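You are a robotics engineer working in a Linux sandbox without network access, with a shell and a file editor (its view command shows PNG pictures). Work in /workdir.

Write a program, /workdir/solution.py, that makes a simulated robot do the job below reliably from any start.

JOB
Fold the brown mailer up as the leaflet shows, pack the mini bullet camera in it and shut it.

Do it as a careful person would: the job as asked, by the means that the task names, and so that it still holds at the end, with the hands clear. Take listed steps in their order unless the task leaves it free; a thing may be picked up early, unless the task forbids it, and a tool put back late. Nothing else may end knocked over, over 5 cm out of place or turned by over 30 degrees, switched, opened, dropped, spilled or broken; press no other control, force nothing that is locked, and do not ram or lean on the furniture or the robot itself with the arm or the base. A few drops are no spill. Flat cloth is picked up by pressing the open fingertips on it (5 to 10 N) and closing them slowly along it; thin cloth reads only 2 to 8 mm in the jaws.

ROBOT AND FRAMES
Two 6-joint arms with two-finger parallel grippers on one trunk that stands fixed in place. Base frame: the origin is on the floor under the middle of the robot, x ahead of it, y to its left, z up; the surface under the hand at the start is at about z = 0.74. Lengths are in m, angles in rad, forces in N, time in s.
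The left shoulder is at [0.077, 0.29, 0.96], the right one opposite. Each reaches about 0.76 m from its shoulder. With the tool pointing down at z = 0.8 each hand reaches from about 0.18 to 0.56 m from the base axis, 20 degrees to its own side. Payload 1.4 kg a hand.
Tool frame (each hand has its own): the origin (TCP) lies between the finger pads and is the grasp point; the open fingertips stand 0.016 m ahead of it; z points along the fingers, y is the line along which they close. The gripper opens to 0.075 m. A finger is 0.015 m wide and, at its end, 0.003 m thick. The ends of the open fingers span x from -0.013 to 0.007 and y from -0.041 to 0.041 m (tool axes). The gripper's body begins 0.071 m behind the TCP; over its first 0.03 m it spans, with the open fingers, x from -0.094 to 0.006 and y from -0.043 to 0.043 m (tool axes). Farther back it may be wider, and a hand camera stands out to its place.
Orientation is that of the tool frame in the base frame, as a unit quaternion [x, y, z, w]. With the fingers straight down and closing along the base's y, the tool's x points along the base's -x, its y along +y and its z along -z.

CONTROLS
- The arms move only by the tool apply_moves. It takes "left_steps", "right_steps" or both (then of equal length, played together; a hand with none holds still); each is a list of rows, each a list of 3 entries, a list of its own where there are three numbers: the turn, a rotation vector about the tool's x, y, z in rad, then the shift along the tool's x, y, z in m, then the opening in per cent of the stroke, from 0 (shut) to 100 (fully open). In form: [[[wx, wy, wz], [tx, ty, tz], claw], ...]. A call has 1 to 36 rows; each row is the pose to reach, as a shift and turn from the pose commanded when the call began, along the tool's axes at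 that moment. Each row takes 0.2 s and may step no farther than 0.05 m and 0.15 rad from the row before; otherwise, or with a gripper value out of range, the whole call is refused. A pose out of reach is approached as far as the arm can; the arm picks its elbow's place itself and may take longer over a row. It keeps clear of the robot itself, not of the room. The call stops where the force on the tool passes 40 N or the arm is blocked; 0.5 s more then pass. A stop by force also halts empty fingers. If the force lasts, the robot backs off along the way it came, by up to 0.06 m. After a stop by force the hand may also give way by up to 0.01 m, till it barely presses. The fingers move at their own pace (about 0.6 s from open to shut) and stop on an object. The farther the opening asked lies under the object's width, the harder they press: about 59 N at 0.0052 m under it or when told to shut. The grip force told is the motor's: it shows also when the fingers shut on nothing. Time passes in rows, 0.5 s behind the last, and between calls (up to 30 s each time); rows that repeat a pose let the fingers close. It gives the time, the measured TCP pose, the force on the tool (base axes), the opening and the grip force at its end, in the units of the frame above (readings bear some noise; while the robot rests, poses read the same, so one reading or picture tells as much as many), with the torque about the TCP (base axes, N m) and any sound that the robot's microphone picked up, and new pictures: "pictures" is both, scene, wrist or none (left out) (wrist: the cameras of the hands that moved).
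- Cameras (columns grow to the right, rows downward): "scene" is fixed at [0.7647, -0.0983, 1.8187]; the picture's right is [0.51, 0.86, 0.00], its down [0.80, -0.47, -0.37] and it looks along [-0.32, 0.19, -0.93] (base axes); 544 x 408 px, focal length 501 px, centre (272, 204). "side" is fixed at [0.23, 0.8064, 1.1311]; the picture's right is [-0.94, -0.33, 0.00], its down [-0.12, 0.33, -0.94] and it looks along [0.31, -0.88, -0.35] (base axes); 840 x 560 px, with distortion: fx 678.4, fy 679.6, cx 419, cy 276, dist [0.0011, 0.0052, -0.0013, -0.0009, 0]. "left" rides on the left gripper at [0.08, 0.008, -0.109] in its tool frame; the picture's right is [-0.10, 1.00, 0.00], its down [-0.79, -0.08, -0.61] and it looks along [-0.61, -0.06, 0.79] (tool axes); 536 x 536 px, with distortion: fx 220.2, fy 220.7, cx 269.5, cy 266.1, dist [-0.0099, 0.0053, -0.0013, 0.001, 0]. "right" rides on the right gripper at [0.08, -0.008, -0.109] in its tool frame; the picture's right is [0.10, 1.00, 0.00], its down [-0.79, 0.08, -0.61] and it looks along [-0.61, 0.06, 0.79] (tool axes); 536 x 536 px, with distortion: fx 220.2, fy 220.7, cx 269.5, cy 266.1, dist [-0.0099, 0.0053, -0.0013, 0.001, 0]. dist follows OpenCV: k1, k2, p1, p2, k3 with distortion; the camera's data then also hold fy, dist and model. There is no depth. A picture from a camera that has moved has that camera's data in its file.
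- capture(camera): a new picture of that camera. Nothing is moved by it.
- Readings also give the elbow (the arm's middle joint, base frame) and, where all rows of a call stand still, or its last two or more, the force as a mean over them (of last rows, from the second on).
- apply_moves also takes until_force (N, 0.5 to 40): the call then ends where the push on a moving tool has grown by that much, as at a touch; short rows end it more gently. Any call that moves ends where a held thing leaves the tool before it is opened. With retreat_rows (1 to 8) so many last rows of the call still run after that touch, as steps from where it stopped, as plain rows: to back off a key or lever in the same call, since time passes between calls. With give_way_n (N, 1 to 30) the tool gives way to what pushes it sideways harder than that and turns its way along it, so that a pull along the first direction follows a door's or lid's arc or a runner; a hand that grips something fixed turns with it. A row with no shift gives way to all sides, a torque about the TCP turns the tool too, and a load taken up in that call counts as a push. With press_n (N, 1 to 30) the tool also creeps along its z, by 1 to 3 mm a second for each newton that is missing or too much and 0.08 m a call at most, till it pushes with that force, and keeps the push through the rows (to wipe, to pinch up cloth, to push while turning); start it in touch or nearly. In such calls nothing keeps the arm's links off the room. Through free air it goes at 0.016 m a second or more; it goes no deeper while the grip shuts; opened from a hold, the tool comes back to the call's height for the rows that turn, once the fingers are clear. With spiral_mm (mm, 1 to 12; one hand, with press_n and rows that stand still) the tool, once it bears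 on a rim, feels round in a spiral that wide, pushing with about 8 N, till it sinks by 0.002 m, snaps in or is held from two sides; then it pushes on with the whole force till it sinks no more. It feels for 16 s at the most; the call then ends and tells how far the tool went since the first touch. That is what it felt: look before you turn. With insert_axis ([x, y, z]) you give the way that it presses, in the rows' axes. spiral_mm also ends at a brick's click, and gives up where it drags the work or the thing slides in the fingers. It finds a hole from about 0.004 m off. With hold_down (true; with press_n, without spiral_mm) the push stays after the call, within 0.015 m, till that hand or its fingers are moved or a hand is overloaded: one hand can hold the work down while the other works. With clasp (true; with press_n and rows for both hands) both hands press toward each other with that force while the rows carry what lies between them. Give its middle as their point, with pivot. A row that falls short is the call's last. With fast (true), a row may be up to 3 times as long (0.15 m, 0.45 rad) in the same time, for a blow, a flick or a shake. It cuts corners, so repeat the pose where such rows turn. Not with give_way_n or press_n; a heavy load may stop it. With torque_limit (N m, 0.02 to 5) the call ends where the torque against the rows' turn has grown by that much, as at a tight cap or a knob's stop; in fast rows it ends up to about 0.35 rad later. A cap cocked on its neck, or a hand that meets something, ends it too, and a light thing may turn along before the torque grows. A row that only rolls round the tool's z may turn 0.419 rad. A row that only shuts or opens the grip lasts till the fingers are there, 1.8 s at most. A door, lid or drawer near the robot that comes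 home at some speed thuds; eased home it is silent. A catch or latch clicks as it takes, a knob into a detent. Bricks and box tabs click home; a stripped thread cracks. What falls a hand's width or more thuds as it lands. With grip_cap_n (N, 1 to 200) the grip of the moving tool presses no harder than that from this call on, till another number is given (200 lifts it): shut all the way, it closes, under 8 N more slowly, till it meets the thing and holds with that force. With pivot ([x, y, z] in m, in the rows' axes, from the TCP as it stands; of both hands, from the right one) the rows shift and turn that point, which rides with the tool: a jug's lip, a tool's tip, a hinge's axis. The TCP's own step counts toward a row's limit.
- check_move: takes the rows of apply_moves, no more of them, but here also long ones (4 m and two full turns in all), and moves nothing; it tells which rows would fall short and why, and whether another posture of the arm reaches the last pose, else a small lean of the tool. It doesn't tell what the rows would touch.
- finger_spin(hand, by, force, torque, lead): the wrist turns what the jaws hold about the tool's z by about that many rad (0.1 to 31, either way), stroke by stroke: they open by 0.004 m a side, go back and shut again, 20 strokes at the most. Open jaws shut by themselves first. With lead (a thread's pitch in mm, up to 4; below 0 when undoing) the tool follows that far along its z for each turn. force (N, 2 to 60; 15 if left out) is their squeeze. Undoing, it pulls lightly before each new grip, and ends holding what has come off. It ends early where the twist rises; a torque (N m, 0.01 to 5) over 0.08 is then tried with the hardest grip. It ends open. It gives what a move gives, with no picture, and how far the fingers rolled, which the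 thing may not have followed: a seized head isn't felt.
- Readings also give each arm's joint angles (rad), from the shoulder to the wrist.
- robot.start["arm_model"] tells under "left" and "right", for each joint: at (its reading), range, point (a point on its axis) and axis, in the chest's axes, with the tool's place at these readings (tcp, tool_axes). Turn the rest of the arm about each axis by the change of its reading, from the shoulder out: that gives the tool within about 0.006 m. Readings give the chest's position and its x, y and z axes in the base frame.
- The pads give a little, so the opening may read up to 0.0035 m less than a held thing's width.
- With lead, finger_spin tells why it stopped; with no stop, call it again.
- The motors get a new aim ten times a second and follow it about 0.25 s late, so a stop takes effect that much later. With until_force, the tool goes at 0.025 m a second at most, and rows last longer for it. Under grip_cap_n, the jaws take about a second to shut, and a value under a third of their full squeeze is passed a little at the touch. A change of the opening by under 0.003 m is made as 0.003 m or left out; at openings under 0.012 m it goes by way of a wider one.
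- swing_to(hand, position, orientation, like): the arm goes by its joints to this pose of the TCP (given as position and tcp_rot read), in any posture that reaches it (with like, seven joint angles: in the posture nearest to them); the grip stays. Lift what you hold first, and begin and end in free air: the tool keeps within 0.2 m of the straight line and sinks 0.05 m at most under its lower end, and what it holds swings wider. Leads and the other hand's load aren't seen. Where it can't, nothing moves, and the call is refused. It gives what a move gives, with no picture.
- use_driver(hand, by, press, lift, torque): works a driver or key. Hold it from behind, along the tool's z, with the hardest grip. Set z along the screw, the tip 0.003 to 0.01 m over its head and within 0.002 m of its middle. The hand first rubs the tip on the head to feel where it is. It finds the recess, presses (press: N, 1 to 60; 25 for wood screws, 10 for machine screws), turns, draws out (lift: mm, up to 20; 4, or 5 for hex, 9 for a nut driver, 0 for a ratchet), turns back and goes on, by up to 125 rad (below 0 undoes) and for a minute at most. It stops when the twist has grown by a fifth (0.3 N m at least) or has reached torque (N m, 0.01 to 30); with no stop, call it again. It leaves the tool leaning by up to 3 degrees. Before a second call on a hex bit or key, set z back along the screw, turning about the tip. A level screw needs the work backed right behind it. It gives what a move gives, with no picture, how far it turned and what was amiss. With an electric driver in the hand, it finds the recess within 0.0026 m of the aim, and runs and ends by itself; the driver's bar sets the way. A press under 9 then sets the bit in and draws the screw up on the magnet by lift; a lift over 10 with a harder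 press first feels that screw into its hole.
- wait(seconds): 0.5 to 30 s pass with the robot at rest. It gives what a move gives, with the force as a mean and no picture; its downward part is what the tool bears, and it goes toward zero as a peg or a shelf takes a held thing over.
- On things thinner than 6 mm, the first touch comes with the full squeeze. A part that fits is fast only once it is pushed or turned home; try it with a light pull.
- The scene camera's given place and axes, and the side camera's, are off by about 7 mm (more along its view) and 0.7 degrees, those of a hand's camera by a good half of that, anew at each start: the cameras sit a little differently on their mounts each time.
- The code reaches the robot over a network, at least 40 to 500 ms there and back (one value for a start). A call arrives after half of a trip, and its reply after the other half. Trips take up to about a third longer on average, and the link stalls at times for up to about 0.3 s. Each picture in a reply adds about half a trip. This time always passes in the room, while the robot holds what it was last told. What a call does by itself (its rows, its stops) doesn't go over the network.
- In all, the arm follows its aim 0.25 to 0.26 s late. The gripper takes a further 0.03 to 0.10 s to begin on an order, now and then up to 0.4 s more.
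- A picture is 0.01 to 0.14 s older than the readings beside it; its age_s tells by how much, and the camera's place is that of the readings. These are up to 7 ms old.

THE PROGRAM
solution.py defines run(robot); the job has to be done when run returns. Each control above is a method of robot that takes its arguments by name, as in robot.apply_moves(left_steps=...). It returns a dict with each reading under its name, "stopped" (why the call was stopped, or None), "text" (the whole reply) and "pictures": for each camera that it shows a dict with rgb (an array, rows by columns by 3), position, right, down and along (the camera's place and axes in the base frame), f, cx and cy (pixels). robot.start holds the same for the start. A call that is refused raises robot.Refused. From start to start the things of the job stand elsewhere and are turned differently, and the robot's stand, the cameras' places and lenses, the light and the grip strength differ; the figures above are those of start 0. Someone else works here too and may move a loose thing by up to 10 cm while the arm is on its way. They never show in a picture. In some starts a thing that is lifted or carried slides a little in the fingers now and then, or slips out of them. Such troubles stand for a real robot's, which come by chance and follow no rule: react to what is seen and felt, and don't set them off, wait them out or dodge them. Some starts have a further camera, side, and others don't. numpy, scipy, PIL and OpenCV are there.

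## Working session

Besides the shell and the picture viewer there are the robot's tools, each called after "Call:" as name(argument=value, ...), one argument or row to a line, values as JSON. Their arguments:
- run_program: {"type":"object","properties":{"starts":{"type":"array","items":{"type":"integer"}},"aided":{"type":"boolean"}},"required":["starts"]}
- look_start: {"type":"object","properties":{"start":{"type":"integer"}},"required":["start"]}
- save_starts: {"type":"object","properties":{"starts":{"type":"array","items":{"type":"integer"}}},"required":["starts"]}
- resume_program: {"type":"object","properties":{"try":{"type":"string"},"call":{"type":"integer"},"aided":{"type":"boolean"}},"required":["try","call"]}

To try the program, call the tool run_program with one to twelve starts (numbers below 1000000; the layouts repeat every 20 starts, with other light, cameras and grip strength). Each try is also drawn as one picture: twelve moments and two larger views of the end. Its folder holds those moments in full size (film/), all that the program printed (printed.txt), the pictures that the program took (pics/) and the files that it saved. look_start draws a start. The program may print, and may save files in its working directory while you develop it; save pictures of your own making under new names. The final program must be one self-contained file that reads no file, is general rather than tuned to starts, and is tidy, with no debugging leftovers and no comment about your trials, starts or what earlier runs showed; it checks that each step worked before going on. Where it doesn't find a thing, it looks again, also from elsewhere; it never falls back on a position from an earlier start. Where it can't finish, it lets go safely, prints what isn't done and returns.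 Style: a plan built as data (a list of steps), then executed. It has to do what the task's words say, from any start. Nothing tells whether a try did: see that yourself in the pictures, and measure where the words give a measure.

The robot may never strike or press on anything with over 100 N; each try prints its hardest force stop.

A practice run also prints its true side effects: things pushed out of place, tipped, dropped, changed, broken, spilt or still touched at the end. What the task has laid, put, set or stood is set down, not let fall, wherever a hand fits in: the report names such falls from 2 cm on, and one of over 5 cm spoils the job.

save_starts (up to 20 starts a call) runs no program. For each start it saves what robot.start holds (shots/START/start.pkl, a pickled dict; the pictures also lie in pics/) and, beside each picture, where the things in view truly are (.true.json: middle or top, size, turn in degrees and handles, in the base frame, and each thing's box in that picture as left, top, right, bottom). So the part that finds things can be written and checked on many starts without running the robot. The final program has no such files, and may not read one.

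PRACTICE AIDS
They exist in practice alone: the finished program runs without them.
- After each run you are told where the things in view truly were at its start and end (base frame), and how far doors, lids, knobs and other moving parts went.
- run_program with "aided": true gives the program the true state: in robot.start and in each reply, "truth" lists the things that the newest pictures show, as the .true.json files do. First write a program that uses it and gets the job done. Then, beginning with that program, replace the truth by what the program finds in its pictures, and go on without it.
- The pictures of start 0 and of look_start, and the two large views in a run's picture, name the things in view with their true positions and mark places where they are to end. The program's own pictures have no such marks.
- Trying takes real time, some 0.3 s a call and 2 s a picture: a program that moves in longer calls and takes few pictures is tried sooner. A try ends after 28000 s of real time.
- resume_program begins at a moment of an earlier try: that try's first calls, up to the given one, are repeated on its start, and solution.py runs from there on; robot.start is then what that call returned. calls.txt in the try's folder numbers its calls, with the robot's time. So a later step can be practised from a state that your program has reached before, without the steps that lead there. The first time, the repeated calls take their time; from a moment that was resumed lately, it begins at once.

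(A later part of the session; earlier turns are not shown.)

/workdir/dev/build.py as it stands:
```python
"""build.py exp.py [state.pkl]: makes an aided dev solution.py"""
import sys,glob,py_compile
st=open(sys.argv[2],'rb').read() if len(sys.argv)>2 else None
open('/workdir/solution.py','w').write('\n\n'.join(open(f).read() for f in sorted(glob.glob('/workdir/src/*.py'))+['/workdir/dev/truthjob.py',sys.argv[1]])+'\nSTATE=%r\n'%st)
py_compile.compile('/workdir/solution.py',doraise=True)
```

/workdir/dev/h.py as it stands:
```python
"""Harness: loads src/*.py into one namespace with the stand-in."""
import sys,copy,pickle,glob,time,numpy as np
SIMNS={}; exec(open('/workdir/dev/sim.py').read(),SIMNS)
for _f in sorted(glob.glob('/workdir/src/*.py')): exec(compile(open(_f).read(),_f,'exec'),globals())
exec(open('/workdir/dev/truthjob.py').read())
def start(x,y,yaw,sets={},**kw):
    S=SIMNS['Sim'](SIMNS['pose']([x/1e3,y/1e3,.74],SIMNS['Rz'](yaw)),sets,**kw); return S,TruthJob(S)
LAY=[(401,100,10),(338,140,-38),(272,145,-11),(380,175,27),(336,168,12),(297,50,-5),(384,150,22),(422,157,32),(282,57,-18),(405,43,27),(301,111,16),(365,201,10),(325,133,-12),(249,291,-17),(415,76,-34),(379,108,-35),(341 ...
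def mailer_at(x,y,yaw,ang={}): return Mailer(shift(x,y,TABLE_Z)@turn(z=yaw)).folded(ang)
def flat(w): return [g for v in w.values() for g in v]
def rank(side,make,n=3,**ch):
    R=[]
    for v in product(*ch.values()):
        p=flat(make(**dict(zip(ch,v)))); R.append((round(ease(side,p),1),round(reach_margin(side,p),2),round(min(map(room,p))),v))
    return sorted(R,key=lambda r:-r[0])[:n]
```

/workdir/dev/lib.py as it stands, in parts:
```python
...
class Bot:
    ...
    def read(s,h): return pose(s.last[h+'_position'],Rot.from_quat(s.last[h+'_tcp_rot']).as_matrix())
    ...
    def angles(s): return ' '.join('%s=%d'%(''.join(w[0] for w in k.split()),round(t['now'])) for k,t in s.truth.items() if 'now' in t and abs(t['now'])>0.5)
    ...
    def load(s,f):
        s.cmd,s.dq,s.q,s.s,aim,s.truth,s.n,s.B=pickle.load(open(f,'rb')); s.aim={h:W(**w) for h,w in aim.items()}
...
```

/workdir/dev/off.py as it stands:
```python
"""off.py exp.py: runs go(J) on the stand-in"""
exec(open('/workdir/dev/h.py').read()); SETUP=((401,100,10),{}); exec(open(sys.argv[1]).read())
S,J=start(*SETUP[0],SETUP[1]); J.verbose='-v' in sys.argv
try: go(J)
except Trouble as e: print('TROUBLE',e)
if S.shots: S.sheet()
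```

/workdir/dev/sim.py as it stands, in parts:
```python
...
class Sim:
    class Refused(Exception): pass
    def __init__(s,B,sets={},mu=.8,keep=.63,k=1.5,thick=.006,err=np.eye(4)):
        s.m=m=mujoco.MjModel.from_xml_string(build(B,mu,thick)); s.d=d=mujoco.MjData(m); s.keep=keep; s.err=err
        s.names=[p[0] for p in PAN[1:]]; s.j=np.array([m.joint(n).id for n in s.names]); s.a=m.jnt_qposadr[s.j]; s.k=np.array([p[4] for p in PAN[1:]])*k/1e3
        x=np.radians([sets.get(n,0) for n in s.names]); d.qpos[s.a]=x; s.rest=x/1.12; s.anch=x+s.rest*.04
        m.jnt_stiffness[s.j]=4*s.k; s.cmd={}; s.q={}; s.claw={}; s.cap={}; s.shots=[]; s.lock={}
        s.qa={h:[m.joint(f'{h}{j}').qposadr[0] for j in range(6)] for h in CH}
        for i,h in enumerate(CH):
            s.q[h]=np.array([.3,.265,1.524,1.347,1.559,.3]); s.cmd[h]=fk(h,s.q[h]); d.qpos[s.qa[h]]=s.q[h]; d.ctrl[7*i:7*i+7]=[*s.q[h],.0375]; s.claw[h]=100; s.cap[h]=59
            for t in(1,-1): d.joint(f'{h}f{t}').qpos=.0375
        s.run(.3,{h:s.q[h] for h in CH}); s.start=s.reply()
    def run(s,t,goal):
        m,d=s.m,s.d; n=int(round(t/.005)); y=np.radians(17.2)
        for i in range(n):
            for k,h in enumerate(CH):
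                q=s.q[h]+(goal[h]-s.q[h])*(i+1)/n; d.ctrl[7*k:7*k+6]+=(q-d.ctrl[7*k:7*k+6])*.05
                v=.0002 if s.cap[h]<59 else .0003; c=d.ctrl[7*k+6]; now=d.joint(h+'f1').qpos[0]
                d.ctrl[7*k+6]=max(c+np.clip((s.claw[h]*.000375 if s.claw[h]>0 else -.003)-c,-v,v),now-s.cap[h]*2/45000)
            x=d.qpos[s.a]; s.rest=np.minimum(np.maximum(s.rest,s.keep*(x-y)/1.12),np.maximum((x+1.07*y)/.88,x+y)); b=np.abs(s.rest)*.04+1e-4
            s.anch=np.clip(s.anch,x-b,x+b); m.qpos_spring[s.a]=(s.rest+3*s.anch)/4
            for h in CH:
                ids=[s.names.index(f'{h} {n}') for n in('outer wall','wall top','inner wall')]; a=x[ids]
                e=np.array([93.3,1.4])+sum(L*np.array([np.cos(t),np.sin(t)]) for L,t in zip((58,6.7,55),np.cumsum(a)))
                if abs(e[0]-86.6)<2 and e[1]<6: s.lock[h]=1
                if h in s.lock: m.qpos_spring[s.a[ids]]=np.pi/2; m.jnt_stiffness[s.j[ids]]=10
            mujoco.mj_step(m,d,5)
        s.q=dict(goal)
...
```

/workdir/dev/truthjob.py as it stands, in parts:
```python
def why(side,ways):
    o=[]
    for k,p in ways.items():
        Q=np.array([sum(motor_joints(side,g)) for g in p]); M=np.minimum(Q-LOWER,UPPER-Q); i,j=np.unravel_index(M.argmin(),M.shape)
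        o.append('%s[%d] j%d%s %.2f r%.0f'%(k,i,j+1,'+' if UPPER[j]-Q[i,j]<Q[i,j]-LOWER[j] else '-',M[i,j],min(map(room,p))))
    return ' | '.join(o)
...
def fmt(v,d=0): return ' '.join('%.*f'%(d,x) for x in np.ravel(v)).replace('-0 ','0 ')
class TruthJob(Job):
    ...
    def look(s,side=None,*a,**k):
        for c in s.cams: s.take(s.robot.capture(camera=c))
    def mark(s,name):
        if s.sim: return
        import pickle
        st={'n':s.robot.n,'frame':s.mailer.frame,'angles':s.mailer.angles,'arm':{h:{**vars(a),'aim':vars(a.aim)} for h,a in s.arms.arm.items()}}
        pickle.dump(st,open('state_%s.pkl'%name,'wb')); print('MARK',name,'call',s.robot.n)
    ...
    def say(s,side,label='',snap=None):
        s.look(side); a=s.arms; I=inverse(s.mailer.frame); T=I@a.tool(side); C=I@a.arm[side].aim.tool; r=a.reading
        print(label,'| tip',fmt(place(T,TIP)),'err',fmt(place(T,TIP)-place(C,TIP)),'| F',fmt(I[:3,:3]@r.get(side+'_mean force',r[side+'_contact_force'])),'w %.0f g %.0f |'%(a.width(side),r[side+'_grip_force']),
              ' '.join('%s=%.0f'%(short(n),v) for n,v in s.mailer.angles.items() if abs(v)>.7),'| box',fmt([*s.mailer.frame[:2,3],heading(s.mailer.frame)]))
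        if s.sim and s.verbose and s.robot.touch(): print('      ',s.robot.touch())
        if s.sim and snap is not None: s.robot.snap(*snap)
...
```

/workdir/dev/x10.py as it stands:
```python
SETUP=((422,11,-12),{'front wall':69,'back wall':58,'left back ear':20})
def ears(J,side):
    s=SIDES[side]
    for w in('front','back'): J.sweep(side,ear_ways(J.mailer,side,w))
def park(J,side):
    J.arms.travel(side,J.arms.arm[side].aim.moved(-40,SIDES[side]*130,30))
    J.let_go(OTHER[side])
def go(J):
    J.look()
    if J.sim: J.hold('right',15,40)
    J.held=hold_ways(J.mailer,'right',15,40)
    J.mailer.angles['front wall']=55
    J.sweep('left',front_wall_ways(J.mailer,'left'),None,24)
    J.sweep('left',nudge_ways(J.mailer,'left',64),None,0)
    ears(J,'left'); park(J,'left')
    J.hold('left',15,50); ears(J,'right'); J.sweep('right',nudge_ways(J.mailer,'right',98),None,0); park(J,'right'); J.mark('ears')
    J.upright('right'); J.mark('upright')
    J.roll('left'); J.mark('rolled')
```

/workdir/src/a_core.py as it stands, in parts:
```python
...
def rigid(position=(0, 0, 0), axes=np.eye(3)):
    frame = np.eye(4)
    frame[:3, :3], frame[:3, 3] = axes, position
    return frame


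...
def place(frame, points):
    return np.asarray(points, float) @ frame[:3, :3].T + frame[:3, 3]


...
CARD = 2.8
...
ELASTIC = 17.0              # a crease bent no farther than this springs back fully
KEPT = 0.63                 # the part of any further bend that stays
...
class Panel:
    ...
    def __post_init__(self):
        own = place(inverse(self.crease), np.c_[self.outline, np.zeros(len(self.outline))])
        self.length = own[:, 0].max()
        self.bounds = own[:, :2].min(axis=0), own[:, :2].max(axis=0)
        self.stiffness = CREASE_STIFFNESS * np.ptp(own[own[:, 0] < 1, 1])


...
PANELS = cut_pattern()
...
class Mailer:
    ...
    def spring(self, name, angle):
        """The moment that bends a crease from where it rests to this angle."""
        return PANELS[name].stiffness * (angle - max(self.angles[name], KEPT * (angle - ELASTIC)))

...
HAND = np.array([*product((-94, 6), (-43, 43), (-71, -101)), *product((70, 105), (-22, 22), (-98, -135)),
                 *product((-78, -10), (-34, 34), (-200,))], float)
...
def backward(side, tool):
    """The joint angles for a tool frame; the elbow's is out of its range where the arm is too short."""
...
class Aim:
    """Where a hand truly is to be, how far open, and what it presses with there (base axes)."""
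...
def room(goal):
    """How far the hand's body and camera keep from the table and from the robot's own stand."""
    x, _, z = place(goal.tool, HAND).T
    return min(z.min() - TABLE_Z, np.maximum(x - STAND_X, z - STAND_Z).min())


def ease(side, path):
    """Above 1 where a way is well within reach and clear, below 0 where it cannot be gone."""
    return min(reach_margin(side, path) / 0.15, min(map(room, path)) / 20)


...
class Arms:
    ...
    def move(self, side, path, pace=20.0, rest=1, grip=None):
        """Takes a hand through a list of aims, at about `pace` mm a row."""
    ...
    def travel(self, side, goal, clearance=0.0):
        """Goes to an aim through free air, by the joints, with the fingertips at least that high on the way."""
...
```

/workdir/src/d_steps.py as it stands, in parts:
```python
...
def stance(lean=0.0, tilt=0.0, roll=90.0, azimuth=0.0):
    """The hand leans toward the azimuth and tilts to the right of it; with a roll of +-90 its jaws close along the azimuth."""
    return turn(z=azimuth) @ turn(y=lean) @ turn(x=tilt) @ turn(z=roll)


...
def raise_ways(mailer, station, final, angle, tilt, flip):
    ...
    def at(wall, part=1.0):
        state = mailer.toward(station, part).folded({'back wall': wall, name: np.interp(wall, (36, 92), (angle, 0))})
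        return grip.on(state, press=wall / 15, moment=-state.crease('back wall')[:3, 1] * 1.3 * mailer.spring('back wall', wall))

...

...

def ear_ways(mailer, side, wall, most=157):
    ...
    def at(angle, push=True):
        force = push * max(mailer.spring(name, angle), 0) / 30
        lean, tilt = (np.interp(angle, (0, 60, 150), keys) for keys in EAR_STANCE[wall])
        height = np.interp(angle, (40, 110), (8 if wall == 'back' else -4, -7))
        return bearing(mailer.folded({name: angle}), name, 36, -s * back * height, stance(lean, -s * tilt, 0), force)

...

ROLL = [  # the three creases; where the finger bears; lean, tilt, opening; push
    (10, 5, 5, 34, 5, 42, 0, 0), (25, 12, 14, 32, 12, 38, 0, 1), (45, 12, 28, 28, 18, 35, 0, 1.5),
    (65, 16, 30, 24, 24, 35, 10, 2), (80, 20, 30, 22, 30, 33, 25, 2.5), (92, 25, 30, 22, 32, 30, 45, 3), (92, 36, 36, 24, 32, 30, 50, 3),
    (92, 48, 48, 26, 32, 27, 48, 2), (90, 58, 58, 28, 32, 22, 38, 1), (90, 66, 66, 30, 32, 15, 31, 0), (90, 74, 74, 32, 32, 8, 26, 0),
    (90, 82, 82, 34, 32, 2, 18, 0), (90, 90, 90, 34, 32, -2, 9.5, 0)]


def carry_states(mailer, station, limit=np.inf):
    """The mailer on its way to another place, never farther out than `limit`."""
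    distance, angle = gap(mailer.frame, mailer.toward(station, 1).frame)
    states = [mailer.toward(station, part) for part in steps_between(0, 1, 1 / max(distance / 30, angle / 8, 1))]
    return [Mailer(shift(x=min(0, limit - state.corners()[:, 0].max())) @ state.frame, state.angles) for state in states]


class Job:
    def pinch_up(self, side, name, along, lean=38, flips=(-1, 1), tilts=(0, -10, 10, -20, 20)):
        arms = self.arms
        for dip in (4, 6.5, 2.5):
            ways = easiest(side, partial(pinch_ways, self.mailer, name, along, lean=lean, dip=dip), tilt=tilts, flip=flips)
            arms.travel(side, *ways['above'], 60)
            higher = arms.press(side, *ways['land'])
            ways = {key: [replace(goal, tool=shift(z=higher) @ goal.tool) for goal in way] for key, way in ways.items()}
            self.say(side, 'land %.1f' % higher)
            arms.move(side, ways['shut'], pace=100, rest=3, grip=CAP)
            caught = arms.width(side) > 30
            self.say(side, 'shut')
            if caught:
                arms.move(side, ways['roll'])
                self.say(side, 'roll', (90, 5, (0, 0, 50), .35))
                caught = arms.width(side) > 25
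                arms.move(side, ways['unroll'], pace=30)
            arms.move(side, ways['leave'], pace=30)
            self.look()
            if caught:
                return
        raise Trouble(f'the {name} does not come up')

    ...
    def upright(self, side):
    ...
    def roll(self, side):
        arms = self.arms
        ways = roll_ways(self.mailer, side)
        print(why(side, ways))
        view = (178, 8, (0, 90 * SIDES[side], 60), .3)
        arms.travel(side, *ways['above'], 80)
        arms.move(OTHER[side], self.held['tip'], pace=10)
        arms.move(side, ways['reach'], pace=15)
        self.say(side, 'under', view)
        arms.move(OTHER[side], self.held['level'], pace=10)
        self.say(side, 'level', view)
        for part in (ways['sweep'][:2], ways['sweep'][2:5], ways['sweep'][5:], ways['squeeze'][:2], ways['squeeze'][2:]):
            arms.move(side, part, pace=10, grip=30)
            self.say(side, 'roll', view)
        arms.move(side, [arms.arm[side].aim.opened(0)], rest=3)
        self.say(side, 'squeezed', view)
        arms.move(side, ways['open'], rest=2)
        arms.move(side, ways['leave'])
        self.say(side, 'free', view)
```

Call:
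resume_program(
  try="031_start0",
  call=101,
  aided=true,
)

```text
start 0: the program ran to its end; ended at 220 s after 59 calls; force stops 0; side effects: mailer is still touched; picture: runs/035_start0/film.png
truly, at the start (base frame, m): brown mailer middle [0.401, 0.1, 0.741], turned -80.0 degrees; mini bullet camera middle [0.537, -0.235, 0.761], turned 145.0 degrees; brown mailer inside top [0.405, 0.101, 0.743], turned -80.0 degrees; brown mailer front wall middle [0.319, 0.086, 0.741], turned to 0.0 degrees (shut 90.0, open 0.0); brown mailer left front ear middle [0.301, 0.199, 0.741], turned to -0.0 degrees (shut 90.0, open 0.0); brown mailer left outer wall middle [0.38, 0.221, 0.741], turned to -0.0 degrees (shut 90.0, open 0.0); brown mailer right front ear middle [0.339, -0.025, 0.741], turned to -0.0 degrees (shut 90.0, open 0.0); brown mailer left wall top middle [0.375, 0.253, 0.741], turned to 0.0 degrees (shut 90.0, open 0.0); brown mailer back wall middle [0.483, 0.114, 0.741], turned to -0.0 degrees (shut 90.0, open 0.0); brown mailer left inner wall middle [0.369, 0.284, 0.741], turned to 0.0 degrees (shut 90.0, open 0.0); brown mailer right outer wall middle [0.421, -0.02, 0.741], turned to -0.0 degrees (shut 90.0, open 0.0); brown mailer left back ear middle [0.462, 0.226, 0.741], turned to 0.0 degrees (shut 90.0, open 0.0); brown mailer right wall top middle [0.427, -0.052, 0.741], turned to 0.0 degrees (shut 90.0, open 0.0); brown mailer right back ear middle [0.5, 0.002, 0.741], turned to 0.0 degrees (shut 90.0, open 0.0); brown mailer right inner wall middle [0.432, -0.084, 0.741], turned to 0.0 degrees (shut 90.0, open 0.0); brown mailer lid middle [0.563, 0.128, 0.741], turned to -0.0 degrees (shut 90.0, open 0.0)
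truly, at the end (base frame, m): brown mailer middle [0.42, 0.011, 0.741], turned -100.0 degrees; mini bullet camera middle [0.537, -0.235, 0.761], turned 145.0 degrees; brown mailer inside top [0.424, 0.01, 0.743], turned -100.0 degrees; brown mailer left back ear middle [0.487, 0.095, 0.778], turned to 79.3 degrees (shut 90.0, open 0.0); brown mailer left front ear middle [0.394, 0.104, 0.775], turned to 97.5 degrees (shut 90.0, open 0.0); brown mailer left outer wall middle [0.441, 0.132, 0.742], turned to 0.1 degrees (shut 90.0, open 0.0); brown mailer back wall middle [0.49, -0.002, 0.765], turned to 53.6 degrees (shut 90.0, open 0.0); brown mailer right front ear middle [0.332, -0.088, 0.765], turned to -15.6 degrees (shut 90.0, open 0.0); brown mailer left wall top middle [0.447, 0.163, 0.742], turned to 0.8 degrees (shut 90.0, open 0.0); brown mailer front wall middle [0.357, 0.022, 0.768], turned to 70.0 degrees (shut 90.0, open 0.0); brown mailer left inner wall middle [0.452, 0.195, 0.742], turned to -0.0 degrees (shut 90.0, open 0.0); brown mailer left lid wing middle [0.559, 0.091, 0.829], turned to -7.9 degrees (shut 90.0, open 0.0); brown mailer lid middle [0.538, -0.01, 0.83], turned to -0.9 degrees (shut 90.0, open 0.0); brown mailer right wall top middle [0.393, -0.141, 0.742], turned to 0.2 degrees (shut 90.0, open 0.0); brown mailer right inner wall middle [0.387, -0.173, 0.742], turned to 0.2 degrees (shut 90.0, open 0.0); brown mailer right outer wall middle [0.398, -0.11, 0.742], turned to 0.1 degrees (shut 90.0, open 0.0)
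truly, parts that move: brown mailer front wall turns from 90 (shut) to 0 (open) degrees: 0 at the start, 0 to 150.8 on the way, 70 at the end; brown mailer left front ear turns from 90 (shut) to 0 (open) degrees: -0 at the start, -43.6 to 172 on the way, 97.5 at the end; brown mailer left outer wall turns from 90 (shut) to 0 (open) degrees: -0 at the start, -0 to 0.1 on the way, 0.1 at the end; brown mailer right front ear turns from 90 (shut) to 0 (open) degrees: -0 at the start, -43.6 to -0 on the way, -15.6 at the end; brown mailer left wall top turns from 90 (shut) to 0 (open) degrees: 0 at the start, 0 to 0.8 on the way, 0.8 at the end; brown mailer back wall turns from 90 (shut) to 0 (open) degrees: -0 at the start, -0 to 58.7 on the way, 53.6 at the end; brown mailer left inner wall turns from 90 (shut) to 0 (open) degrees: 0 at the start, 0 to 0 on the way, -0 at the end; brown mailer right outer wall turns from 90 (shut) to 0 (open) degrees: -0 at the start, -0 to 0.1 on the way, 0.1 at the end
reach | tip -93 47 28 err -3 -1 -2 | F 0 0 0 w 0 g 0 | fw=69 bw=58 l=-1 lfe=-1 lbe=20 lwt=1 llw=-8 rfe=-1 | box 422 11 -12
swept | tip -15 47 22 err 3 -1 1 | F -3 4 24 w 0 g 0 | fw=151 bw=58 l=-1 lfe=-44 lbe=20 lwt=1 llw=-8 rfe=-44 | box 422 11 -12
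free | tip -76 47 86 err -2 -1 -1 | F 0 0 -1 w 0 g 0 | fw=88 bw=58 l=-1 lfe=-21 lbe=20 lwt=1 llw=-8 rfe=-21 | box 422 11 -12
reach | tip -37 46 43 err -1 1 -1 | F 0 0 1 w 0 g 0 | fw=88 bw=58 l=-1 lfe=-21 lbe=20 lwt=1 llw=-8 rfe=-21 | box 422 11 -12
swept | tip -70 50 36 err -4 2 -3 | F 4 0 0 w 0 g 0 | fw=57 bw=59 l=-1 lfe=-8 lbe=20 lwt=1 llw=-8 rfe=-8 | box 419 11 -10
free | tip -32 49 87 err 0 2 -2 | F 0 0 -1 w 0 g 0 | fw=70 bw=59 l=-1 lfe=-16 lbe=20 lwt=1 llw=-8 rfe=-16 | box 419 11 -10
reach | tip -112 112 8 err -2 -1 -0 | F -2 0 0 w 0 g 0 | fw=70 bw=59 l=-1 lfe=-16 lbe=20 lwt=1 llw=-8 rfe=-16 | box 419 11 -10
swept | tip -44 61 29 err -3 1 -1 | F 0 0 -1 w 0 g 0 | fw=69 bw=59 l=-1 lfe=168 lbe=20 lwt=1 llw=-8 rfe=-16 | box 419 11 -10
free | tip -35 143 88 err -1 0 -1 | F 0 0 -2 w 0 g 0 | fw=70 bw=59 l=-1 lfe=98 lbe=20 lwt=1 llw=-8 rfe=-16 | box 419 11 -10
reach | tip 72 129 28 err -1 1 -6 | F 3 1 -1 w 0 g 0 | fw=70 bw=59 l=-1 lfe=98 lbe=24 lwt=1 llw=-8 rfe=-16 | box 419 11 -10
swept | tip 48 59 30 err -1 0 -1 | F -1 2 1 w 0 g 0 | fw=70 bw=53 l=-1 lfe=98 lbe=140 lwt=1 llw=-8 rfe=-16 | box 419 11 -10
free | tip 17 148 89 err 1 1 -1 | F 3 -1 -0 w 0 g 0 | fw=70 bw=54 l=-1 lfe=98 lbe=79 lwt=1 llw=-8 rfe=-16 | box 419 11 -10
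TROUBLE the right arm was stopped: ["right hand out of reach, approached as far as the arm can: row 1 (row 1: the arm would meet the robot's body; short by 0.006 m and 0.0 rad)"]
```

```bash
cd /workdir; cat > /tmp/a.py <<'E'
exec(open('/workdir/dev/h.py').read())
L=pickle.load(open('runs/035_start0/log.pkl','rb'))
e=L[-1]; print(e['k'],len(e['a']['right_steps'])); print(e['o']['text'][:700])
C=e['arm']['right']['cmd']
for r in e['a']['right_steps'][:3]:
    T=C@rigid(np.array(r[1])*1e3,Rotation.from_rotvec(r[0]).as_matrix()); print(fmt(T[:3,3]),fmt(T[:3,2],2),'cam',fmt(place(T,(88,0,-118))),'room',room(Aim(T)),fmt(backward('right',T),2)); 
print(fmt(place(T,HAND)))
E
python /tmp/a.py; grep -h -o "the arm would meet[^;]*" runs/*/printed.txt | sort | uniq -c
```

```text
apply_moves 7
t: 219.8
left_position: [0.4378, 0.0766, 0.7535]
left_tcp_rot: [0.741, 0.625, -0.201, 0.141]
left_contact_force: [-0.8, -1.4, 23.6]
left_ft_torque: [-0.14, -0.08, -0.01]
left_width: 0.0005
left_grip_force: 0.0
left_joint angles: [0.442, 0.845, 0.0, 1.56, 0.639, 1.084, -1.274]
left_elbow: [0.2569, 0.207, 1.1351]
right_position: [0.2571, -0.1209, 0.8017]
right_tcp_rot: [0.071, 0.938, 0.326, 0.095]
right_contact_force: [-1.0, -1.6, 1.1]
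right_ft_torque: [0.01, 0.04, 0.04]
right_width: 0.0
right_grip_force: 44.6
right_joint angles: [0.337, 0.141, 0.0, 2.735, -0.225, 1.059, 0.62]
right_elbow: [0.114, -0.2811, 1.2209]
right hand out of reach, approached as far as the arm can: row 1 (row 1: the arm
266 -116 797 0.24 0.59 -0.77 cam 152 -169 874 room -32.707646931817806 0.35 0.19 2.72 -0.28 1.08 0.63
270 -107 786 0.25 0.59 -0.77 cam 156 -160 863 room -38.409681863423 0.38 0.26 2.70 -0.36 1.09 0.67
273 -99 775 0.25 0.59 -0.77 cam 159 -151 852 room -35.11314391043095 0.41 0.34 2.69 -0.43 1.11 0.69
344 -193 817 336 -211 840 349 -126 871 342 -144 894 247 -173 802 240 -191 824 253 -106 855 245 -124 878 180 -160 826 171 -182 854 183 -125 853 174 -147 881 146 -153 820 137 -175 848 149 -118 848 140 -140 876 297 -260 919 302 -207 961 231 -246 908 236 -193 951
      1 the arm would meet the other arm
      4 the arm would meet the robot's body
```

```bash
cd /workdir; python - <<'E'
s=open('src/d_steps.py').read()
s=s.replace("EAR_STANCE = {'back': ((-12, -28, -28), (42, 36, 5)), 'front': ((-10, -4, 2), (40, 30, 8))}","EAR_STANCE = {'back': ((-12, -28, -28), (42, 36, 5), (0, 0, 0)), 'front': ((-12, -5, 0), (30, 34, 30), (90, 90, 90))}")
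s=s.replace("lean, tilt = (np.interp(angle, (0, 60, 150), keys) for keys in EAR_STANCE[wall])","lean, tilt, roll = (np.interp(angle, (0, 60, 150), keys) for keys in EAR_STANCE[wall])").replace("-s * back * height, stance(lean, -s * tilt, 0), force)","-s * back * height, stance(lean, -s * tilt, -s * roll), force)")
s=s.replace("""        arms = self.arms
        arms.travel(side, *ways['above'], 80)
        arms.move(side, ways['reach'], pace=15)
        self.say(side, 'reach', view)
""","""        arms = self.arms
        if ease(side, sum(ways.values(), [])) < 0.5: print('TIGHT', why(side, ways))
        arms.travel(side, *ways['above'], 80)
        arms.move(side, ways['reach'], pace=15)
""")
open('src/d_steps.py','w').write(s)
E
sed -i "s/J.sweep(side,ear_ways(J.mailer,side,w))/J.sweep(side,ear_ways(J.mailer,side,w,{'front':148,'back':160}[w]))/; s/ears(J,'left'); park(J,'left')/ears(J,'left'); park(J,'left'); J.mark('leftears')/" dev/x10.py;  python dev/off.py dev/x10.py | cut -c1-200 | grep -e free -e TIGHT -e HIT -e TROU; python dev/build.py dev/x10.py runs/031_start0/state_front.pkl
```

```text
free | tip -75 47 89 err 1 0 1 | F 0 1 -3 w -3 g 36 | fw=91 bw=55 l=-1 lfe=-29 lbe=20 rfe=-29 | box 423 10 -12
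free | tip -31 46 91 err 1 0 3 | F -1 -1 -2 w -3 g 36 | fw=81 bw=55 l=-1 lfe=-28 lbe=20 rfe=-29 | box 422 10 -12
free | tip -26 154 81 err 1 0 1 | F -1 -1 -3 w -3 g 36 | fw=81 bw=55 l=-1 lfe=82 lbe=20 rfe=-29 | box 421 9 -11
free | tip 20 148 91 err 0 0 0 | F 7 0 -1 w -3 g 36 | fw=81 bw=42 l=-2 lfe=82 lbe=86 rfe=-29 | box 421 8 -11
free | tip -23 -155 81 err 1 0 1 | F 3 4 -3 w -3 g 36 | fw=82 bw=42 l=-2 lfe=82 lbe=86 rfe=82 | box 419 12 -13
free | tip 29 -148 92 err 0 0 -0 | F 5 4 -2 w -3 g 36 | fw=82 bw=43 l=-2 lfe=82 lbe=86 rfe=82 rbe=88 | box 420 12 -13
free | tip -81 -44 90 err 1 1 2 | F 1 -1 -3 w -3 g 36 | fw=87 bw=43 l=-2 lfe=82 lbe=86 rfe=82 rbe=88 | box 420 12 -12
free | tip -48 87 85 err 0 2 0 | F 6 -1 -2 w 34 g 0 | fw=87 bw=92 lfe=83 lbe=88 low=46 lwt=36 liw=58 rfe=82 rbe=83 | box 418 12 -16
```

Call:
resume_program(
  try="031_start0",
  call=101,
  aided=true,
)

```text
start 0: the program ran to its end; ended at 298 s after 119 calls; force stops 0; side effects: mailer right back ear is still touched; picture: runs/036_start0/film.png
truly, at the start (base frame, m): brown mailer middle [0.401, 0.1, 0.741], turned -80.0 degrees; mini bullet camera middle [0.537, -0.235, 0.761], turned 145.0 degrees; brown mailer inside top [0.405, 0.101, 0.743], turned -80.0 degrees; brown mailer front wall middle [0.319, 0.086, 0.741], turned to 0.0 degrees (shut 90.0, open 0.0); brown mailer left front ear middle [0.301, 0.199, 0.741], turned to -0.0 degrees (shut 90.0, open 0.0); brown mailer left outer wall middle [0.38, 0.221, 0.741], turned to -0.0 degrees (shut 90.0, open 0.0); brown mailer right front ear middle [0.339, -0.025, 0.741], turned to -0.0 degrees (shut 90.0, open 0.0); brown mailer left wall top middle [0.375, 0.253, 0.741], turned to 0.0 degrees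 (shut 90.0, open 0.0); brown mailer back wall middle [0.483, 0.114, 0.741], turned to -0.0 degrees (shut 90.0, open 0.0); brown mailer left inner wall middle [0.369, 0.284, 0.741], turned to 0.0 degrees (shut 90.0, open 0.0); brown mailer right outer wall middle [0.421, -0.02, 0.741], turned to -0.0 degrees (shut 90.0, open 0.0); brown mailer left back ear middle [0.462, 0.226, 0.741], turned to 0.0 degrees (shut 90.0, open 0.0); brown mailer right wall top middle [0.427, -0.052, 0.741], turned to 0.0 degrees (shut 90.0, open 0.0); brown mailer right back ear middle [0.5, 0.002, 0.741], turned to 0.0 degrees (shut 90.0, open 0.0); brown mailer right inner wall middle [0.432, -0.084, 0.741], turned to 0.0 degrees (shut 90.0, open 0.0); brown mailer lid middle [0.563, 0.128, 0.741], turned to -0.0 degrees (shut 90.0, open 0.0)
truly, at the end (base frame, m): brown mailer middle [0.423, 0.01, 0.742], turned -101.0 degrees; mini bullet camera middle [0.537, -0.235, 0.761], turned 145.0 degrees; brown mailer inside top [0.427, 0.01, 0.743], turned -101.0 degrees; brown mailer right back ear middle [0.435, -0.086, 0.768], turned to 84.7 degrees (shut 90.0, open 0.0); brown mailer right front ear middle [0.376, -0.074, 0.77], turned to 85.9 degrees (shut 90.0, open 0.0); brown mailer right outer wall middle [0.401, -0.11, 0.742], turned to 0.9 degrees (shut 90.0, open 0.0); brown mailer right wall top middle [0.395, -0.142, 0.742], turned to 0.2 degrees (shut 90.0, open 0.0); brown mailer left front ear middle [0.409, 0.105, 0.77], turned to 89.2 degrees (shut 90.0, open 0.0); brown mailer right lid wing middle [0.454, -0.1, 0.853], turned to 0.2 degrees (shut 90.0, open 0.0); brown mailer right inner wall middle [0.389, -0.173, 0.743], turned to 0.2 degrees (shut 90.0, open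 0.0); brown mailer back wall middle [0.475, 0.001, 0.771], turned to 92.0 degrees (shut 90.0, open 0.0); brown mailer left inner wall middle [0.451, 0.162, 0.78], turned to 0.3 degrees (shut 90.0, open 0.0); brown mailer front wall middle [0.369, 0.02, 0.77], turned to 88.6 degrees (shut 90.0, open 0.0); brown mailer left lid wing middle [0.495, 0.102, 0.853], turned to -7.9 degrees (shut 90.0, open 0.0); brown mailer left back ear middle [0.469, 0.097, 0.768], turned to 81.8 degrees (shut 90.0, open 0.0); brown mailer left outer wall middle [0.446, 0.131, 0.743], turned to 3.5 degrees (shut 90.0, open 0.0)
truly, parts that move: brown mailer front wall turns from 90 (shut) to 0 (open) degrees: 0 at the start, 0 to 152.1 on the way, 88.6 at the end; brown mailer left front ear turns from 90 (shut) to 0 (open) degrees: -0 at the start, -48.6 to 171.1 on the way, 89.2 at the end; brown mailer left outer wall turns from 90 (shut) to 0 (open) degrees: -0 at the start, -0 to 18.6 on the way, 3.5 at the end; brown mailer right front ear turns from 90 (shut) to 0 (open) degrees: -0 at the start, -48.6 to 161.3 on the way, 85.9 at the end; brown mailer left wall top turns from 90 (shut) to 0 (open) degrees: 0 at the start, 0 to 145.7 on the way, 81.4 at the end; brown mailer back wall turns from 90 (shut) to 0 (open) degrees: -0 at the start, -0 to 92 on the way, 92 at the end; brown mailer left inner wall turns from 90 (shut) to 0 (open) degrees: 0 at the start, 0 to 12.5 on the way, 0.3 at the end; brown mailer right outer wall turns from 90 (shut) to 0 (open) degrees: -0 at the start, -0 to 8.8 on the way, 0.9 at the end
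9 11 -10
swept | tip 53 -58 29 err 0 0 -0 | F 2 2 -2 w 0 g 44 | fw=75 bw=53 l=-1 lfe=90 lbe=82 lwt=1 llw=-8 rfe=86 rbe=153 | box 419 11 -10
free | tip 21 -148 91 err 0 -2 0 | F 2 2 -1 w 0 g 44 | fw=75 bw=53 l=-1 lfe=90 lbe=82 lwt=1 llw=-8 rfe=86 rbe=88 | box 419 11 -10
swept | tip -52 -44 44 err 3 0 1 | F -5 -2 1 w 0 g 44 | fw=92 bw=53 l=-1 lfe=90 lbe=82 lwt=1 llw=-8 rfe=86 rbe=88 | box 420 10 -9
free | tip -89 -45 87 err 0 -2 0 | F 1 -1 -1 w 0 g 44 | fw=89 bw=53 l=-1 lfe=90 lbe=82 lwt=1 llw=-8 rfe=86 rbe=88 | box 420 10 -9
MARK ears call 182
above[0] j4+ 0.51 r158 | reach[0] j4+ 0.63 r128 | shut[0] j4+ 0.64 r128 | rise[4] j3+ 0.83 r43 | tip[0] j3+ 0.74 r37 | level[0] j3+ 0.83 r43 | open[0] j3+ 0.90 r43 | leave[0] j3+ 0.82 r36
shut | tip 49 -93 40 err -1 -2 -3 | F 0 1 4 w 2 g 59 | fw=88 bw=53 l=-1 lfe=90 lbe=82 lwt=1 llw=-8 rfe=86 rbe=87 | box 422 10 -10
upright | tip 17 -98 24 err -9 -6 -8 | F 2 2 16 w 2 g 59 | fw=88 bw=91 l=-1 lfe=90 lbe=82 lwt=1 llw=-8 rfe=86 rbe=84 | box 423 11 -11
MARK upright call 190
above[0] j4+ 0.44 r83 | reach[0] j4+ 0.53 r43 | sweep[0] j5- 0.83 r75 | squeeze[0] j3+ 0.92 r65 | open[0] j3+ 0.98 r65 | leave[0] j3+ 0.90 r51
under | tip -12 195 5 err -4 -2 -3 | F 4 3 -2 w 0 g 0 | fw=88 bw=91 l=-1 lfe=90 lbe=82 lwt=1 llw=-8 rfe=86 rbe=83 row=9 | box 423 9 -11
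level | tip -13 194 5 err -5 -2 -3 | F 3 2 -0 w 0 g 0 | fw=88 bw=91 l=-1 lfe=90 lbe=82 low=12 lwt=6 liw=6 llw=-8 rfe=86 rbe=84 row=1 | box 423 10 -11
roll | tip -9 148 70 err -1 2 -6 | F 1 2 -2 w 0 g 0 | fw=88 bw=91 l=-1 lfe=90 lbe=84 low=19 lwt=61 liw=12 llw=-8 rfe=86 rbe=85 row=1 | box 423 10 -11
roll | tip -11 92 64 err -9 0 -8 | F 1 1 0 w 45 g 0 | fw=88 bw=91 l=-1 lfe=90 lbe=82 low=6 lwt=114 liw=10 llw=-8 rfe=86 rbe=85 row=1 | box 423 10 -11
roll | tip -7 86 43 err -2 7 -5 | F 2 1 0 w 37 g 0 | fw=88 bw=92 l=-1 lfe=90 lbe=85 low=7 lwt=133 liw=9 llw=-8 rfe=86 rbe=85 row=1 | box 423 10 -11
roll | tip -5 86 37 err 2 5 2 | F -3 1 2 w 26 g 0 | fw=88 bw=92 l=-1 lfe=90 lbe=90 low=7 lwt=139 liw=8 llw=-8 rfe=86 rbe=85 row=1 | box 423 10 -11
roll | tip -4 91 30 err 4 0 5 | F -4 1 2 w 9 g 1 | fw=89 bw=92 l=-1 lfe=90 lbe=90 low=1 lwt=146 liw=8 llw=-8 rfe=86 rbe=85 row=1 | box 423 10 -11
squeezed | tip -3 89 30 err 5 -2 5 | F -2 2 3 w 2 g 30 | fw=89 bw=92 l=-1 lfe=89 lbe=82 low=4 lwt=81 llw=-8 rfe=86 rbe=85 row=1 | box 423 10 -11
free | tip -45 89 84 err 0 0 -1 | F 3 0 0 w 34 g 0 | fw=89 bw=92 l=-1 lfe=89 lbe=82 low=4 lwt=81 llw=-8 rfe=86 rbe=85 row=1 | box 423 10 -11
MARK rolled call 220
```

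```bash
cd /workdir
python - <<'E'
s=open('dev/sim.py').read()
s=s.replace("keep=.63,k=1.5","keep=.63,k=3.2")
s=s.replace("m.jnt_stiffness[s.j]=4*s.k;","m.jnt_stiffness[s.j]=4*s.k; s.top=np.where(np.abs(x)>.01,np.abs(x)/keep+.3,0);")
s=s.replace("            s.anch=np.clip(s.anch,x-b,x+b);","            s.top=np.maximum(s.top,np.maximum(np.abs(x),y)); m.jnt_stiffness[s.j]=4*s.k*y/(s.top-s.keep*(s.top-y)/1.12+.12*s.keep*(s.top-y)/1.12)*np.interp(s.top,(y,2.2),(1,.6))\n            s.anch=np.clip(s.anch,x-b,x+b);")
open('dev/sim.py','w').write(s)
s=open('src/a_core.py').read()
s=s.replace("CREASE_STIFFNESS = 0.027    # N mm per degree and mm of crease\n","CREASE_STRENGTH = 0.9       # the moment that folds a crease, in N mm for each mm of its length\n")
s=s.replace("self.stiffness = CREASE_STIFFNESS *","self.strength = CREASE_STRENGTH *")
s=s.replace("        return PANELS[name].stiffness * (angle - max(self.angles[name], KEPT * (angle - ELASTIC)))","""        rest = self.angles[name]
        farthest = max(angle, rest / KEPT + ELASTIC)
        return PANELS[name].strength * (angle - max(rest, KEPT * (angle - ELASTIC))) / (farthest - KEPT * (farthest - ELASTIC))""")
open('src/a_core.py','w').write(s)
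s=open('src/d_steps.py').read()
a=s.index('ROLL = ['); b=s.index('def carry_states')
s=s[:a]+'''ROLL = [  # the three creases; where the finger bears; lean, tilt, opening; push
    (12, 6, 6, 35, 5, 42, 0, 0), (24, 7, 7, 38, 8, 42, 0, 1), (36, 7, 7, 39, 11, 42, 0, 1), (48, 7, 7, 39, 14, 40, 0, 1),
    (60, 7, 7, 38, 18, 38, 0, 1), (72, 7, 7, 37, 22, 36, 0, 1), (84, 7, 7, 36, 26, 34, 0, 1), (94, 10, 10, 34, 30, 32, 10, 2),
    (94, 28, 12, 32, 32, 32, 30, 2), (94, 46, 12, 30, 32, 32, 46, 2), (93, 64, 12, 29, 32, 32, 50, 2), (92, 82, 12, 29, 32, 28, 49, 2),
    (91, 92, 24, 30, 32, 22, 45, 2), (90, 92, 42, 31, 32, 15, 38, 1), (90, 92, 58, 32, 32, 8, 29, 0),
    (90, 90, 75, 34, 32, 2, 19, 0), (90, 90, 90, 34, 32, -2, 9.5, 0)]


'''+s[b:]
s=s.replace("(ways['sweep'][:2], ways['sweep'][2:5], ways['sweep'][5:],","(ways['sweep'][:3], ways['sweep'][3:7], ways['sweep'][7:10], ways['sweep'][10:],")
s=s.replace("1.3 * mailer.spring('back wall', wall)","1.5 * mailer.spring('back wall', wall)")
open('src/d_steps.py','w').write(s)
E
grep -n STRENGTH src/a_core.py; cat > dev/x9.py <<'E'
SETUP=((420,11,-9),{'front wall':89,'back wall':52,'left front ear':88,'right front ear':84,'left back ear':82,'right back ear':87})
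def go(J):
    J.look()
    J.upright('right'); J.mark('upright')
    J.roll('left'); J.mark('rolled')
E
python dev/off.py dev/x9.py | cut -c1-200; python dev/build.py dev/x9.py runs/036_start0/state_ears.pkl
```

```text
82:CREASE_STRENGTH = 0.9       # the moment that folds a crease, in N mm for each mm of its length
97:        self.strength = CREASE_STRENGTH * np.ptp(own[own[:, 0] < 1, 1])
above[0] j4+ 0.22 r168 | reach[0] j4+ 0.38 r123 | shut[0] j4+ 0.39 r123 | rise[0] j4+ 0.63 r43 | tip[0] j3+ 0.74 r37 | level[0] j3+ 0.83 r43 | open[0] j3+ 0.90 r43 | leave[0] j3+ 0.83 r36
shut | tip 57 -91 39 err 0 0 -4 | F 3 1 4 w 2 g 59 | fw=89 bw=44 l=-1 lfe=88 lbe=82 rfe=84 rbe=87 | box 420 11 -9
upright | tip 27 -92 28 err 1 0 -4 | F 7 6 14 w 2 g 59 | fw=89 bw=92 lfe=88 lbe=82 low=-1 rfe=84 rbe=85 | box 421 12 -10
above[0] j4+ 0.45 r91 | reach[0] j4+ 0.55 r51 | sweep[0] j4+ 0.71 r68 | squeeze[0] j3+ 0.90 r65 | open[0] j3+ 0.96 r65 | leave[0] j3+ 0.89 r47
under | tip -28 195 16 err 0 -1 0 | F 8 5 -2 w -3 g 36 | fw=89 bw=91 lfe=88 lbe=82 rfe=84 rbe=80 row=8 | box 423 8 -15
level | tip -24 198 14 err 1 2 -2 | F 7 5 -2 w -3 g 35 | fw=89 bw=92 lfe=88 lbe=82 low=5 lwt=10 liw=9 rfe=84 rbe=81 | box 422 9 -15
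roll | tip -21 161 84 err 1 2 2 | F 7 5 -0 w -2 g 30 | fw=89 bw=92 lfe=88 lbe=88 low=33 lwt=29 liw=11 rfe=84 rbe=81 | box 421 9 -15
roll | tip -16 76 100 err -2 -7 4 | F 6 2 1 w 10 g 0 | fw=89 bw=92 l=-1 lfe=89 lbe=89 low=87 lwt=28 liw=11 llw=-3 rfe=84 rbe=81 | box 421 9 -15
roll | tip -10 75 61 err -1 -3 0 | F 0 1 6 w 50 g 1 | fw=89 bw=92 l=-1 lfe=89 lbe=89 low=88 lwt=70 liw=13 llw=-3 rfe=84 rbe=81 | box 422 11 -15
roll | tip -12 79 42 err 1 2 -0 | F 1 1 6 w 45 g 1 | fw=89 bw=92 lfe=89 lbe=89 low=86 lwt=84 liw=36 rfe=84 rbe=80 | box 422 11 -16
roll | tip -12 82 36 err 5 2 4 | F -6 3 3 w 29 g 2 | fw=89 bw=92 lfe=89 lbe=89 low=88 lwt=87 liw=57 rfe=84 rbe=80 | box 422 12 -16
roll | tip -12 91 34 err 4 1 8 | F -9 7 7 w 12 g 26 | fw=89 bw=92 lfe=90 lbe=90 low=91 lwt=91 liw=90 rfe=84 rbe=81 | box 420 11 -15
squeezed | tip -12 91 34 err 3 1 8 | F -9 7 7 w 11 g 30 | fw=89 bw=92 lfe=90 lbe=90 low=91 lwt=91 liw=90 rfe=84 rbe=81 | box 420 11 -15
   !! HIT right body/right lid wing
free | tip -53 79 85 err 0 0 -0 | F 6 -1 -2 w 34 g 0 | fw=89 bw=92 lfe=89 lbe=89 low=90 lwt=90 liw=90 rfe=84 rbe=78 | box 420 15 -17
```

Call:
resume_program(
  try="036_start0",
  call=182,
  aided=true,
)

```text
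start 0: the program ran to its end; ended at 300 s after 43 calls; force stops 0; side effects: mailer right back ear is still touched; picture: runs/037_start0/film.png
truly, at the start (base frame, m): brown mailer middle [0.401, 0.1, 0.741], turned -80.0 degrees; mini bullet camera middle [0.537, -0.235, 0.761], turned 145.0 degrees; brown mailer inside top [0.405, 0.101, 0.743], turned -80.0 degrees; brown mailer front wall middle [0.319, 0.086, 0.741], turned to 0.0 degrees (shut 90.0, open 0.0); brown mailer left front ear middle [0.301, 0.199, 0.741], turned to -0.0 degrees (shut 90.0, open 0.0); brown mailer left outer wall middle [0.38, 0.221, 0.741], turned to -0.0 degrees (shut 90.0, open 0.0); brown mailer right front ear middle [0.339, -0.025, 0.741], turned to -0.0 degrees (shut 90.0, open 0.0); brown mailer left wall top middle [0.375, 0.253, 0.741], turned to 0.0 degrees (shut 90.0, open 0.0); brown mailer back wall middle [0.483, 0.114, 0.741], turned to -0.0 degrees (shut 90.0, open 0.0); brown mailer left inner wall middle [0.369, 0.284, 0.741], turned to 0.0 degrees (shut 90.0, open 0.0); brown mailer right outer wall middle [0.421, -0.02, 0.741], turned to -0.0 degrees (shut 90.0, open 0.0); brown mailer left back ear middle [0.462, 0.226, 0.741], turned to 0.0 degrees (shut 90.0, open 0.0); brown mailer right wall top middle [0.427, -0.052, 0.741], turned to 0.0 degrees (shut 90.0, open 0.0); brown mailer right back ear middle [0.5, 0.002, 0.741], turned to 0.0 degrees (shut 90.0, open 0.0); brown mailer right inner wall middle [0.432, -0.084, 0.741], turned to 0.0 degrees (shut 90.0, open 0.0); brown mailer lid middle [0.563, 0.128, 0.741], turned to -0.0 degrees (shut 90.0, open 0.0)
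truly, at the end (base frame, m): brown mailer middle [0.421, 0.009, 0.741], turned -100.0 degrees; mini bullet camera middle [0.537, -0.235, 0.761], turned 145.0 degrees; brown mailer inside top [0.425, 0.008, 0.743], turned -100.0 degrees; brown mailer right back ear middle [0.435, -0.086, 0.769], turned to 85.8 degrees (shut 90.0, open 0.0); brown mailer right front ear middle [0.375, -0.076, 0.77], turned to 85.9 degrees (shut 90.0, open 0.0); brown mailer right outer wall middle [0.401, -0.112, 0.742], turned to 0.9 degrees (shut 90.0, open 0.0); brown mailer left wall top middle [0.436, 0.098, 0.8], turned to 84.1 degrees (shut 90.0, open 0.0); brown mailer right wall top middle [0.396, -0.144, 0.742], turned to 0.2 degrees (shut 90.0, open 0.0); brown mailer left front ear middle [0.406, 0.103, 0.77], turned to 89.5 degrees (shut 90.0, open 0.0); brown mailer right lid wing middle [0.456, -0.101, 0.853], turned to 0.2 degrees (shut 90.0, open 0.0); brown mailer left inner wall middle [0.432, 0.073, 0.783], turned to 44.3 degrees (shut 90.0, open 0.0); brown mailer left outer wall middle [0.437, 0.101, 0.771], turned to 89.5 degrees (shut 90.0, open 0.0); brown mailer right inner wall middle [0.39, -0.175, 0.743], turned to 0.2 degrees (shut 90.0, open 0.0); brown mailer back wall middle [0.474, 0.0, 0.771], turned to 91.4 degrees (shut 90.0, open 0.0); brown mailer left lid wing middle [0.493, 0.102, 0.853], turned to -7.9 degrees (shut 90.0, open 0.0); brown mailer left back ear middle [0.465, 0.093, 0.769], turned to 89.5 degrees (shut 90.0, open 0.0)
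truly, parts that move: brown mailer front wall turns from 90 (shut) to 0 (open) degrees: 0 at the start, 0 to 152.1 on the way, 88.5 at the end; brown mailer left front ear turns from 90 (shut) to 0 (open) degrees: -0 at the start, -48.6 to 171.1 on the way, 89.5 at the end; brown mailer left outer wall turns from 90 (shut) to 0 (open) degrees: -0 at the start, -0 to 90.4 on the way, 89.5 at the end; brown mailer right front ear turns from 90 (shut) to 0 (open) degrees: -0 at the start, -48.6 to 161.3 on the way, 85.9 at the end; brown mailer left wall top turns from 90 (shut) to 0 (open) degrees: 0 at the start, 0 to 93.5 on the way, 84.1 at the end; brown mailer back wall turns from 90 (shut) to 0 (open) degrees: -0 at the start, -0 to 91.4 on the way, 91.4 at the end; brown mailer left inner wall turns from 90 (shut) to 0 (open) degrees: 0 at the start, 0 to 76.6 on the way, 44.3 at the end; brown mailer right outer wall turns from 90 (shut) to 0 (open) degrees: -0 at the start, -0 to 8.4 on the way, 0.9 at the end
above[0] j4+ 0.51 r158 | reach[0] j4+ 0.63 r128 | shut[0] j4+ 0.64 r128 | rise[4] j3+ 0.83 r43 | tip[0] j3+ 0.74 r37 | level[0] j3+ 0.83 r43 | open[0] j3+ 0.90 r43 | leave[0] j3+ 0.82 r36
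shut | tip 50 -93 41 err -1 -2 -3 | F -1 1 5 w 2 g 59 | fw=88 bw=53 l=-1 lfe=90 lbe=82 lwt=1 llw=-8 rfe=86 rbe=86 | box 422 10 -10
upright | tip 18 -98 25 err -8 -6 -8 | F 1 1 16 w 2 g 59 | fw=88 bw=90 l=-1 lfe=90 lbe=82 lwt=1 llw=-8 rfe=86 rbe=84 | box 423 10 -11
MARK upright call 192
above[0] j4+ 0.42 r91 | reach[0] j4+ 0.52 r51 | sweep[0] j4+ 0.67 r68 | squeeze[0] j3+ 0.92 r65 | open[0] j3+ 0.98 r65 | leave[0] j3+ 0.90 r51
under | tip -11 196 14 err -3 1 -2 | F 4 4 -2 w 0 g 0 | fw=88 bw=91 l=-1 lfe=90 lbe=82 lwt=1 llw=-8 rfe=86 rbe=84 row=8 | box 423 9 -11
level | tip -11 195 14 err -3 1 -2 | F 3 2 -0 w 0 g 0 | fw=88 bw=91 l=-1 lfe=90 lbe=82 low=12 lwt=7 liw=6 llw=-8 rfe=86 rbe=84 row=1 | box 423 10 -11
roll | tip -9 162 76 err -1 3 -6 | F 3 3 -2 w 0 g 0 | fw=88 bw=91 l=-1 lfe=90 lbe=84 low=24 lwt=39 liw=12 llw=-8 rfe=86 rbe=85 row=1 | box 423 10 -11
roll | tip -8 77 99 err -2 -5 3 | F 3 1 0 w 10 g 0 | fw=88 bw=91 l=-1 lfe=90 lbe=89 low=83 lwt=32 liw=8 llw=-8 rfe=86 rbe=85 row=1 | box 423 10 -10
roll | tip -1 77 61 err -3 -3 -0 | F 1 1 4 w 50 g 1 | fw=88 bw=91 l=-1 lfe=90 lbe=90 low=90 lwt=60 liw=12 llw=-8 rfe=86 rbe=86 row=1 | box 421 9 -10
roll | tip -1 80 43 err -1 1 1 | F 1 0 4 w 45 g 1 | fw=88 bw=91 l=-1 lfe=90 lbe=89 low=86 lwt=94 liw=18 llw=-8 rfe=86 rbe=86 row=1 | box 421 9 -10
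roll | tip 1 80 39 err 4 -3 7 | F -4 0 3 w 29 g 1 | fw=88 bw=91 l=-1 lfe=89 lbe=89 low=88 lwt=89 liw=49 llw=-8 rfe=86 rbe=86 row=1 | box 421 9 -10
roll | tip 2 85 36 err 6 -6 10 | F -3 3 7 w 16 g 28 | fw=88 bw=91 l=-1 lfe=90 lbe=90 low=90 lwt=87 liw=49 llw=-8 rfe=86 rbe=86 row=1 | box 421 9 -10
squeezed | tip 2 85 36 err 7 -6 10 | F -3 3 6 w 16 g 27 | fw=88 bw=91 l=-1 lfe=90 lbe=90 low=90 lwt=86 liw=49 llw=-8 rfe=86 rbe=86 row=1 | box 421 9 -10
free | tip -41 89 84 err 1 -1 -1 | F 3 -1 -1 w 34 g 0 | fw=88 bw=91 l=-1 lfe=90 lbe=90 low=90 lwt=84 liw=44 llw=-8 rfe=86 rbe=86 row=1 | box 421 9 -10
MARK rolled call 225
```

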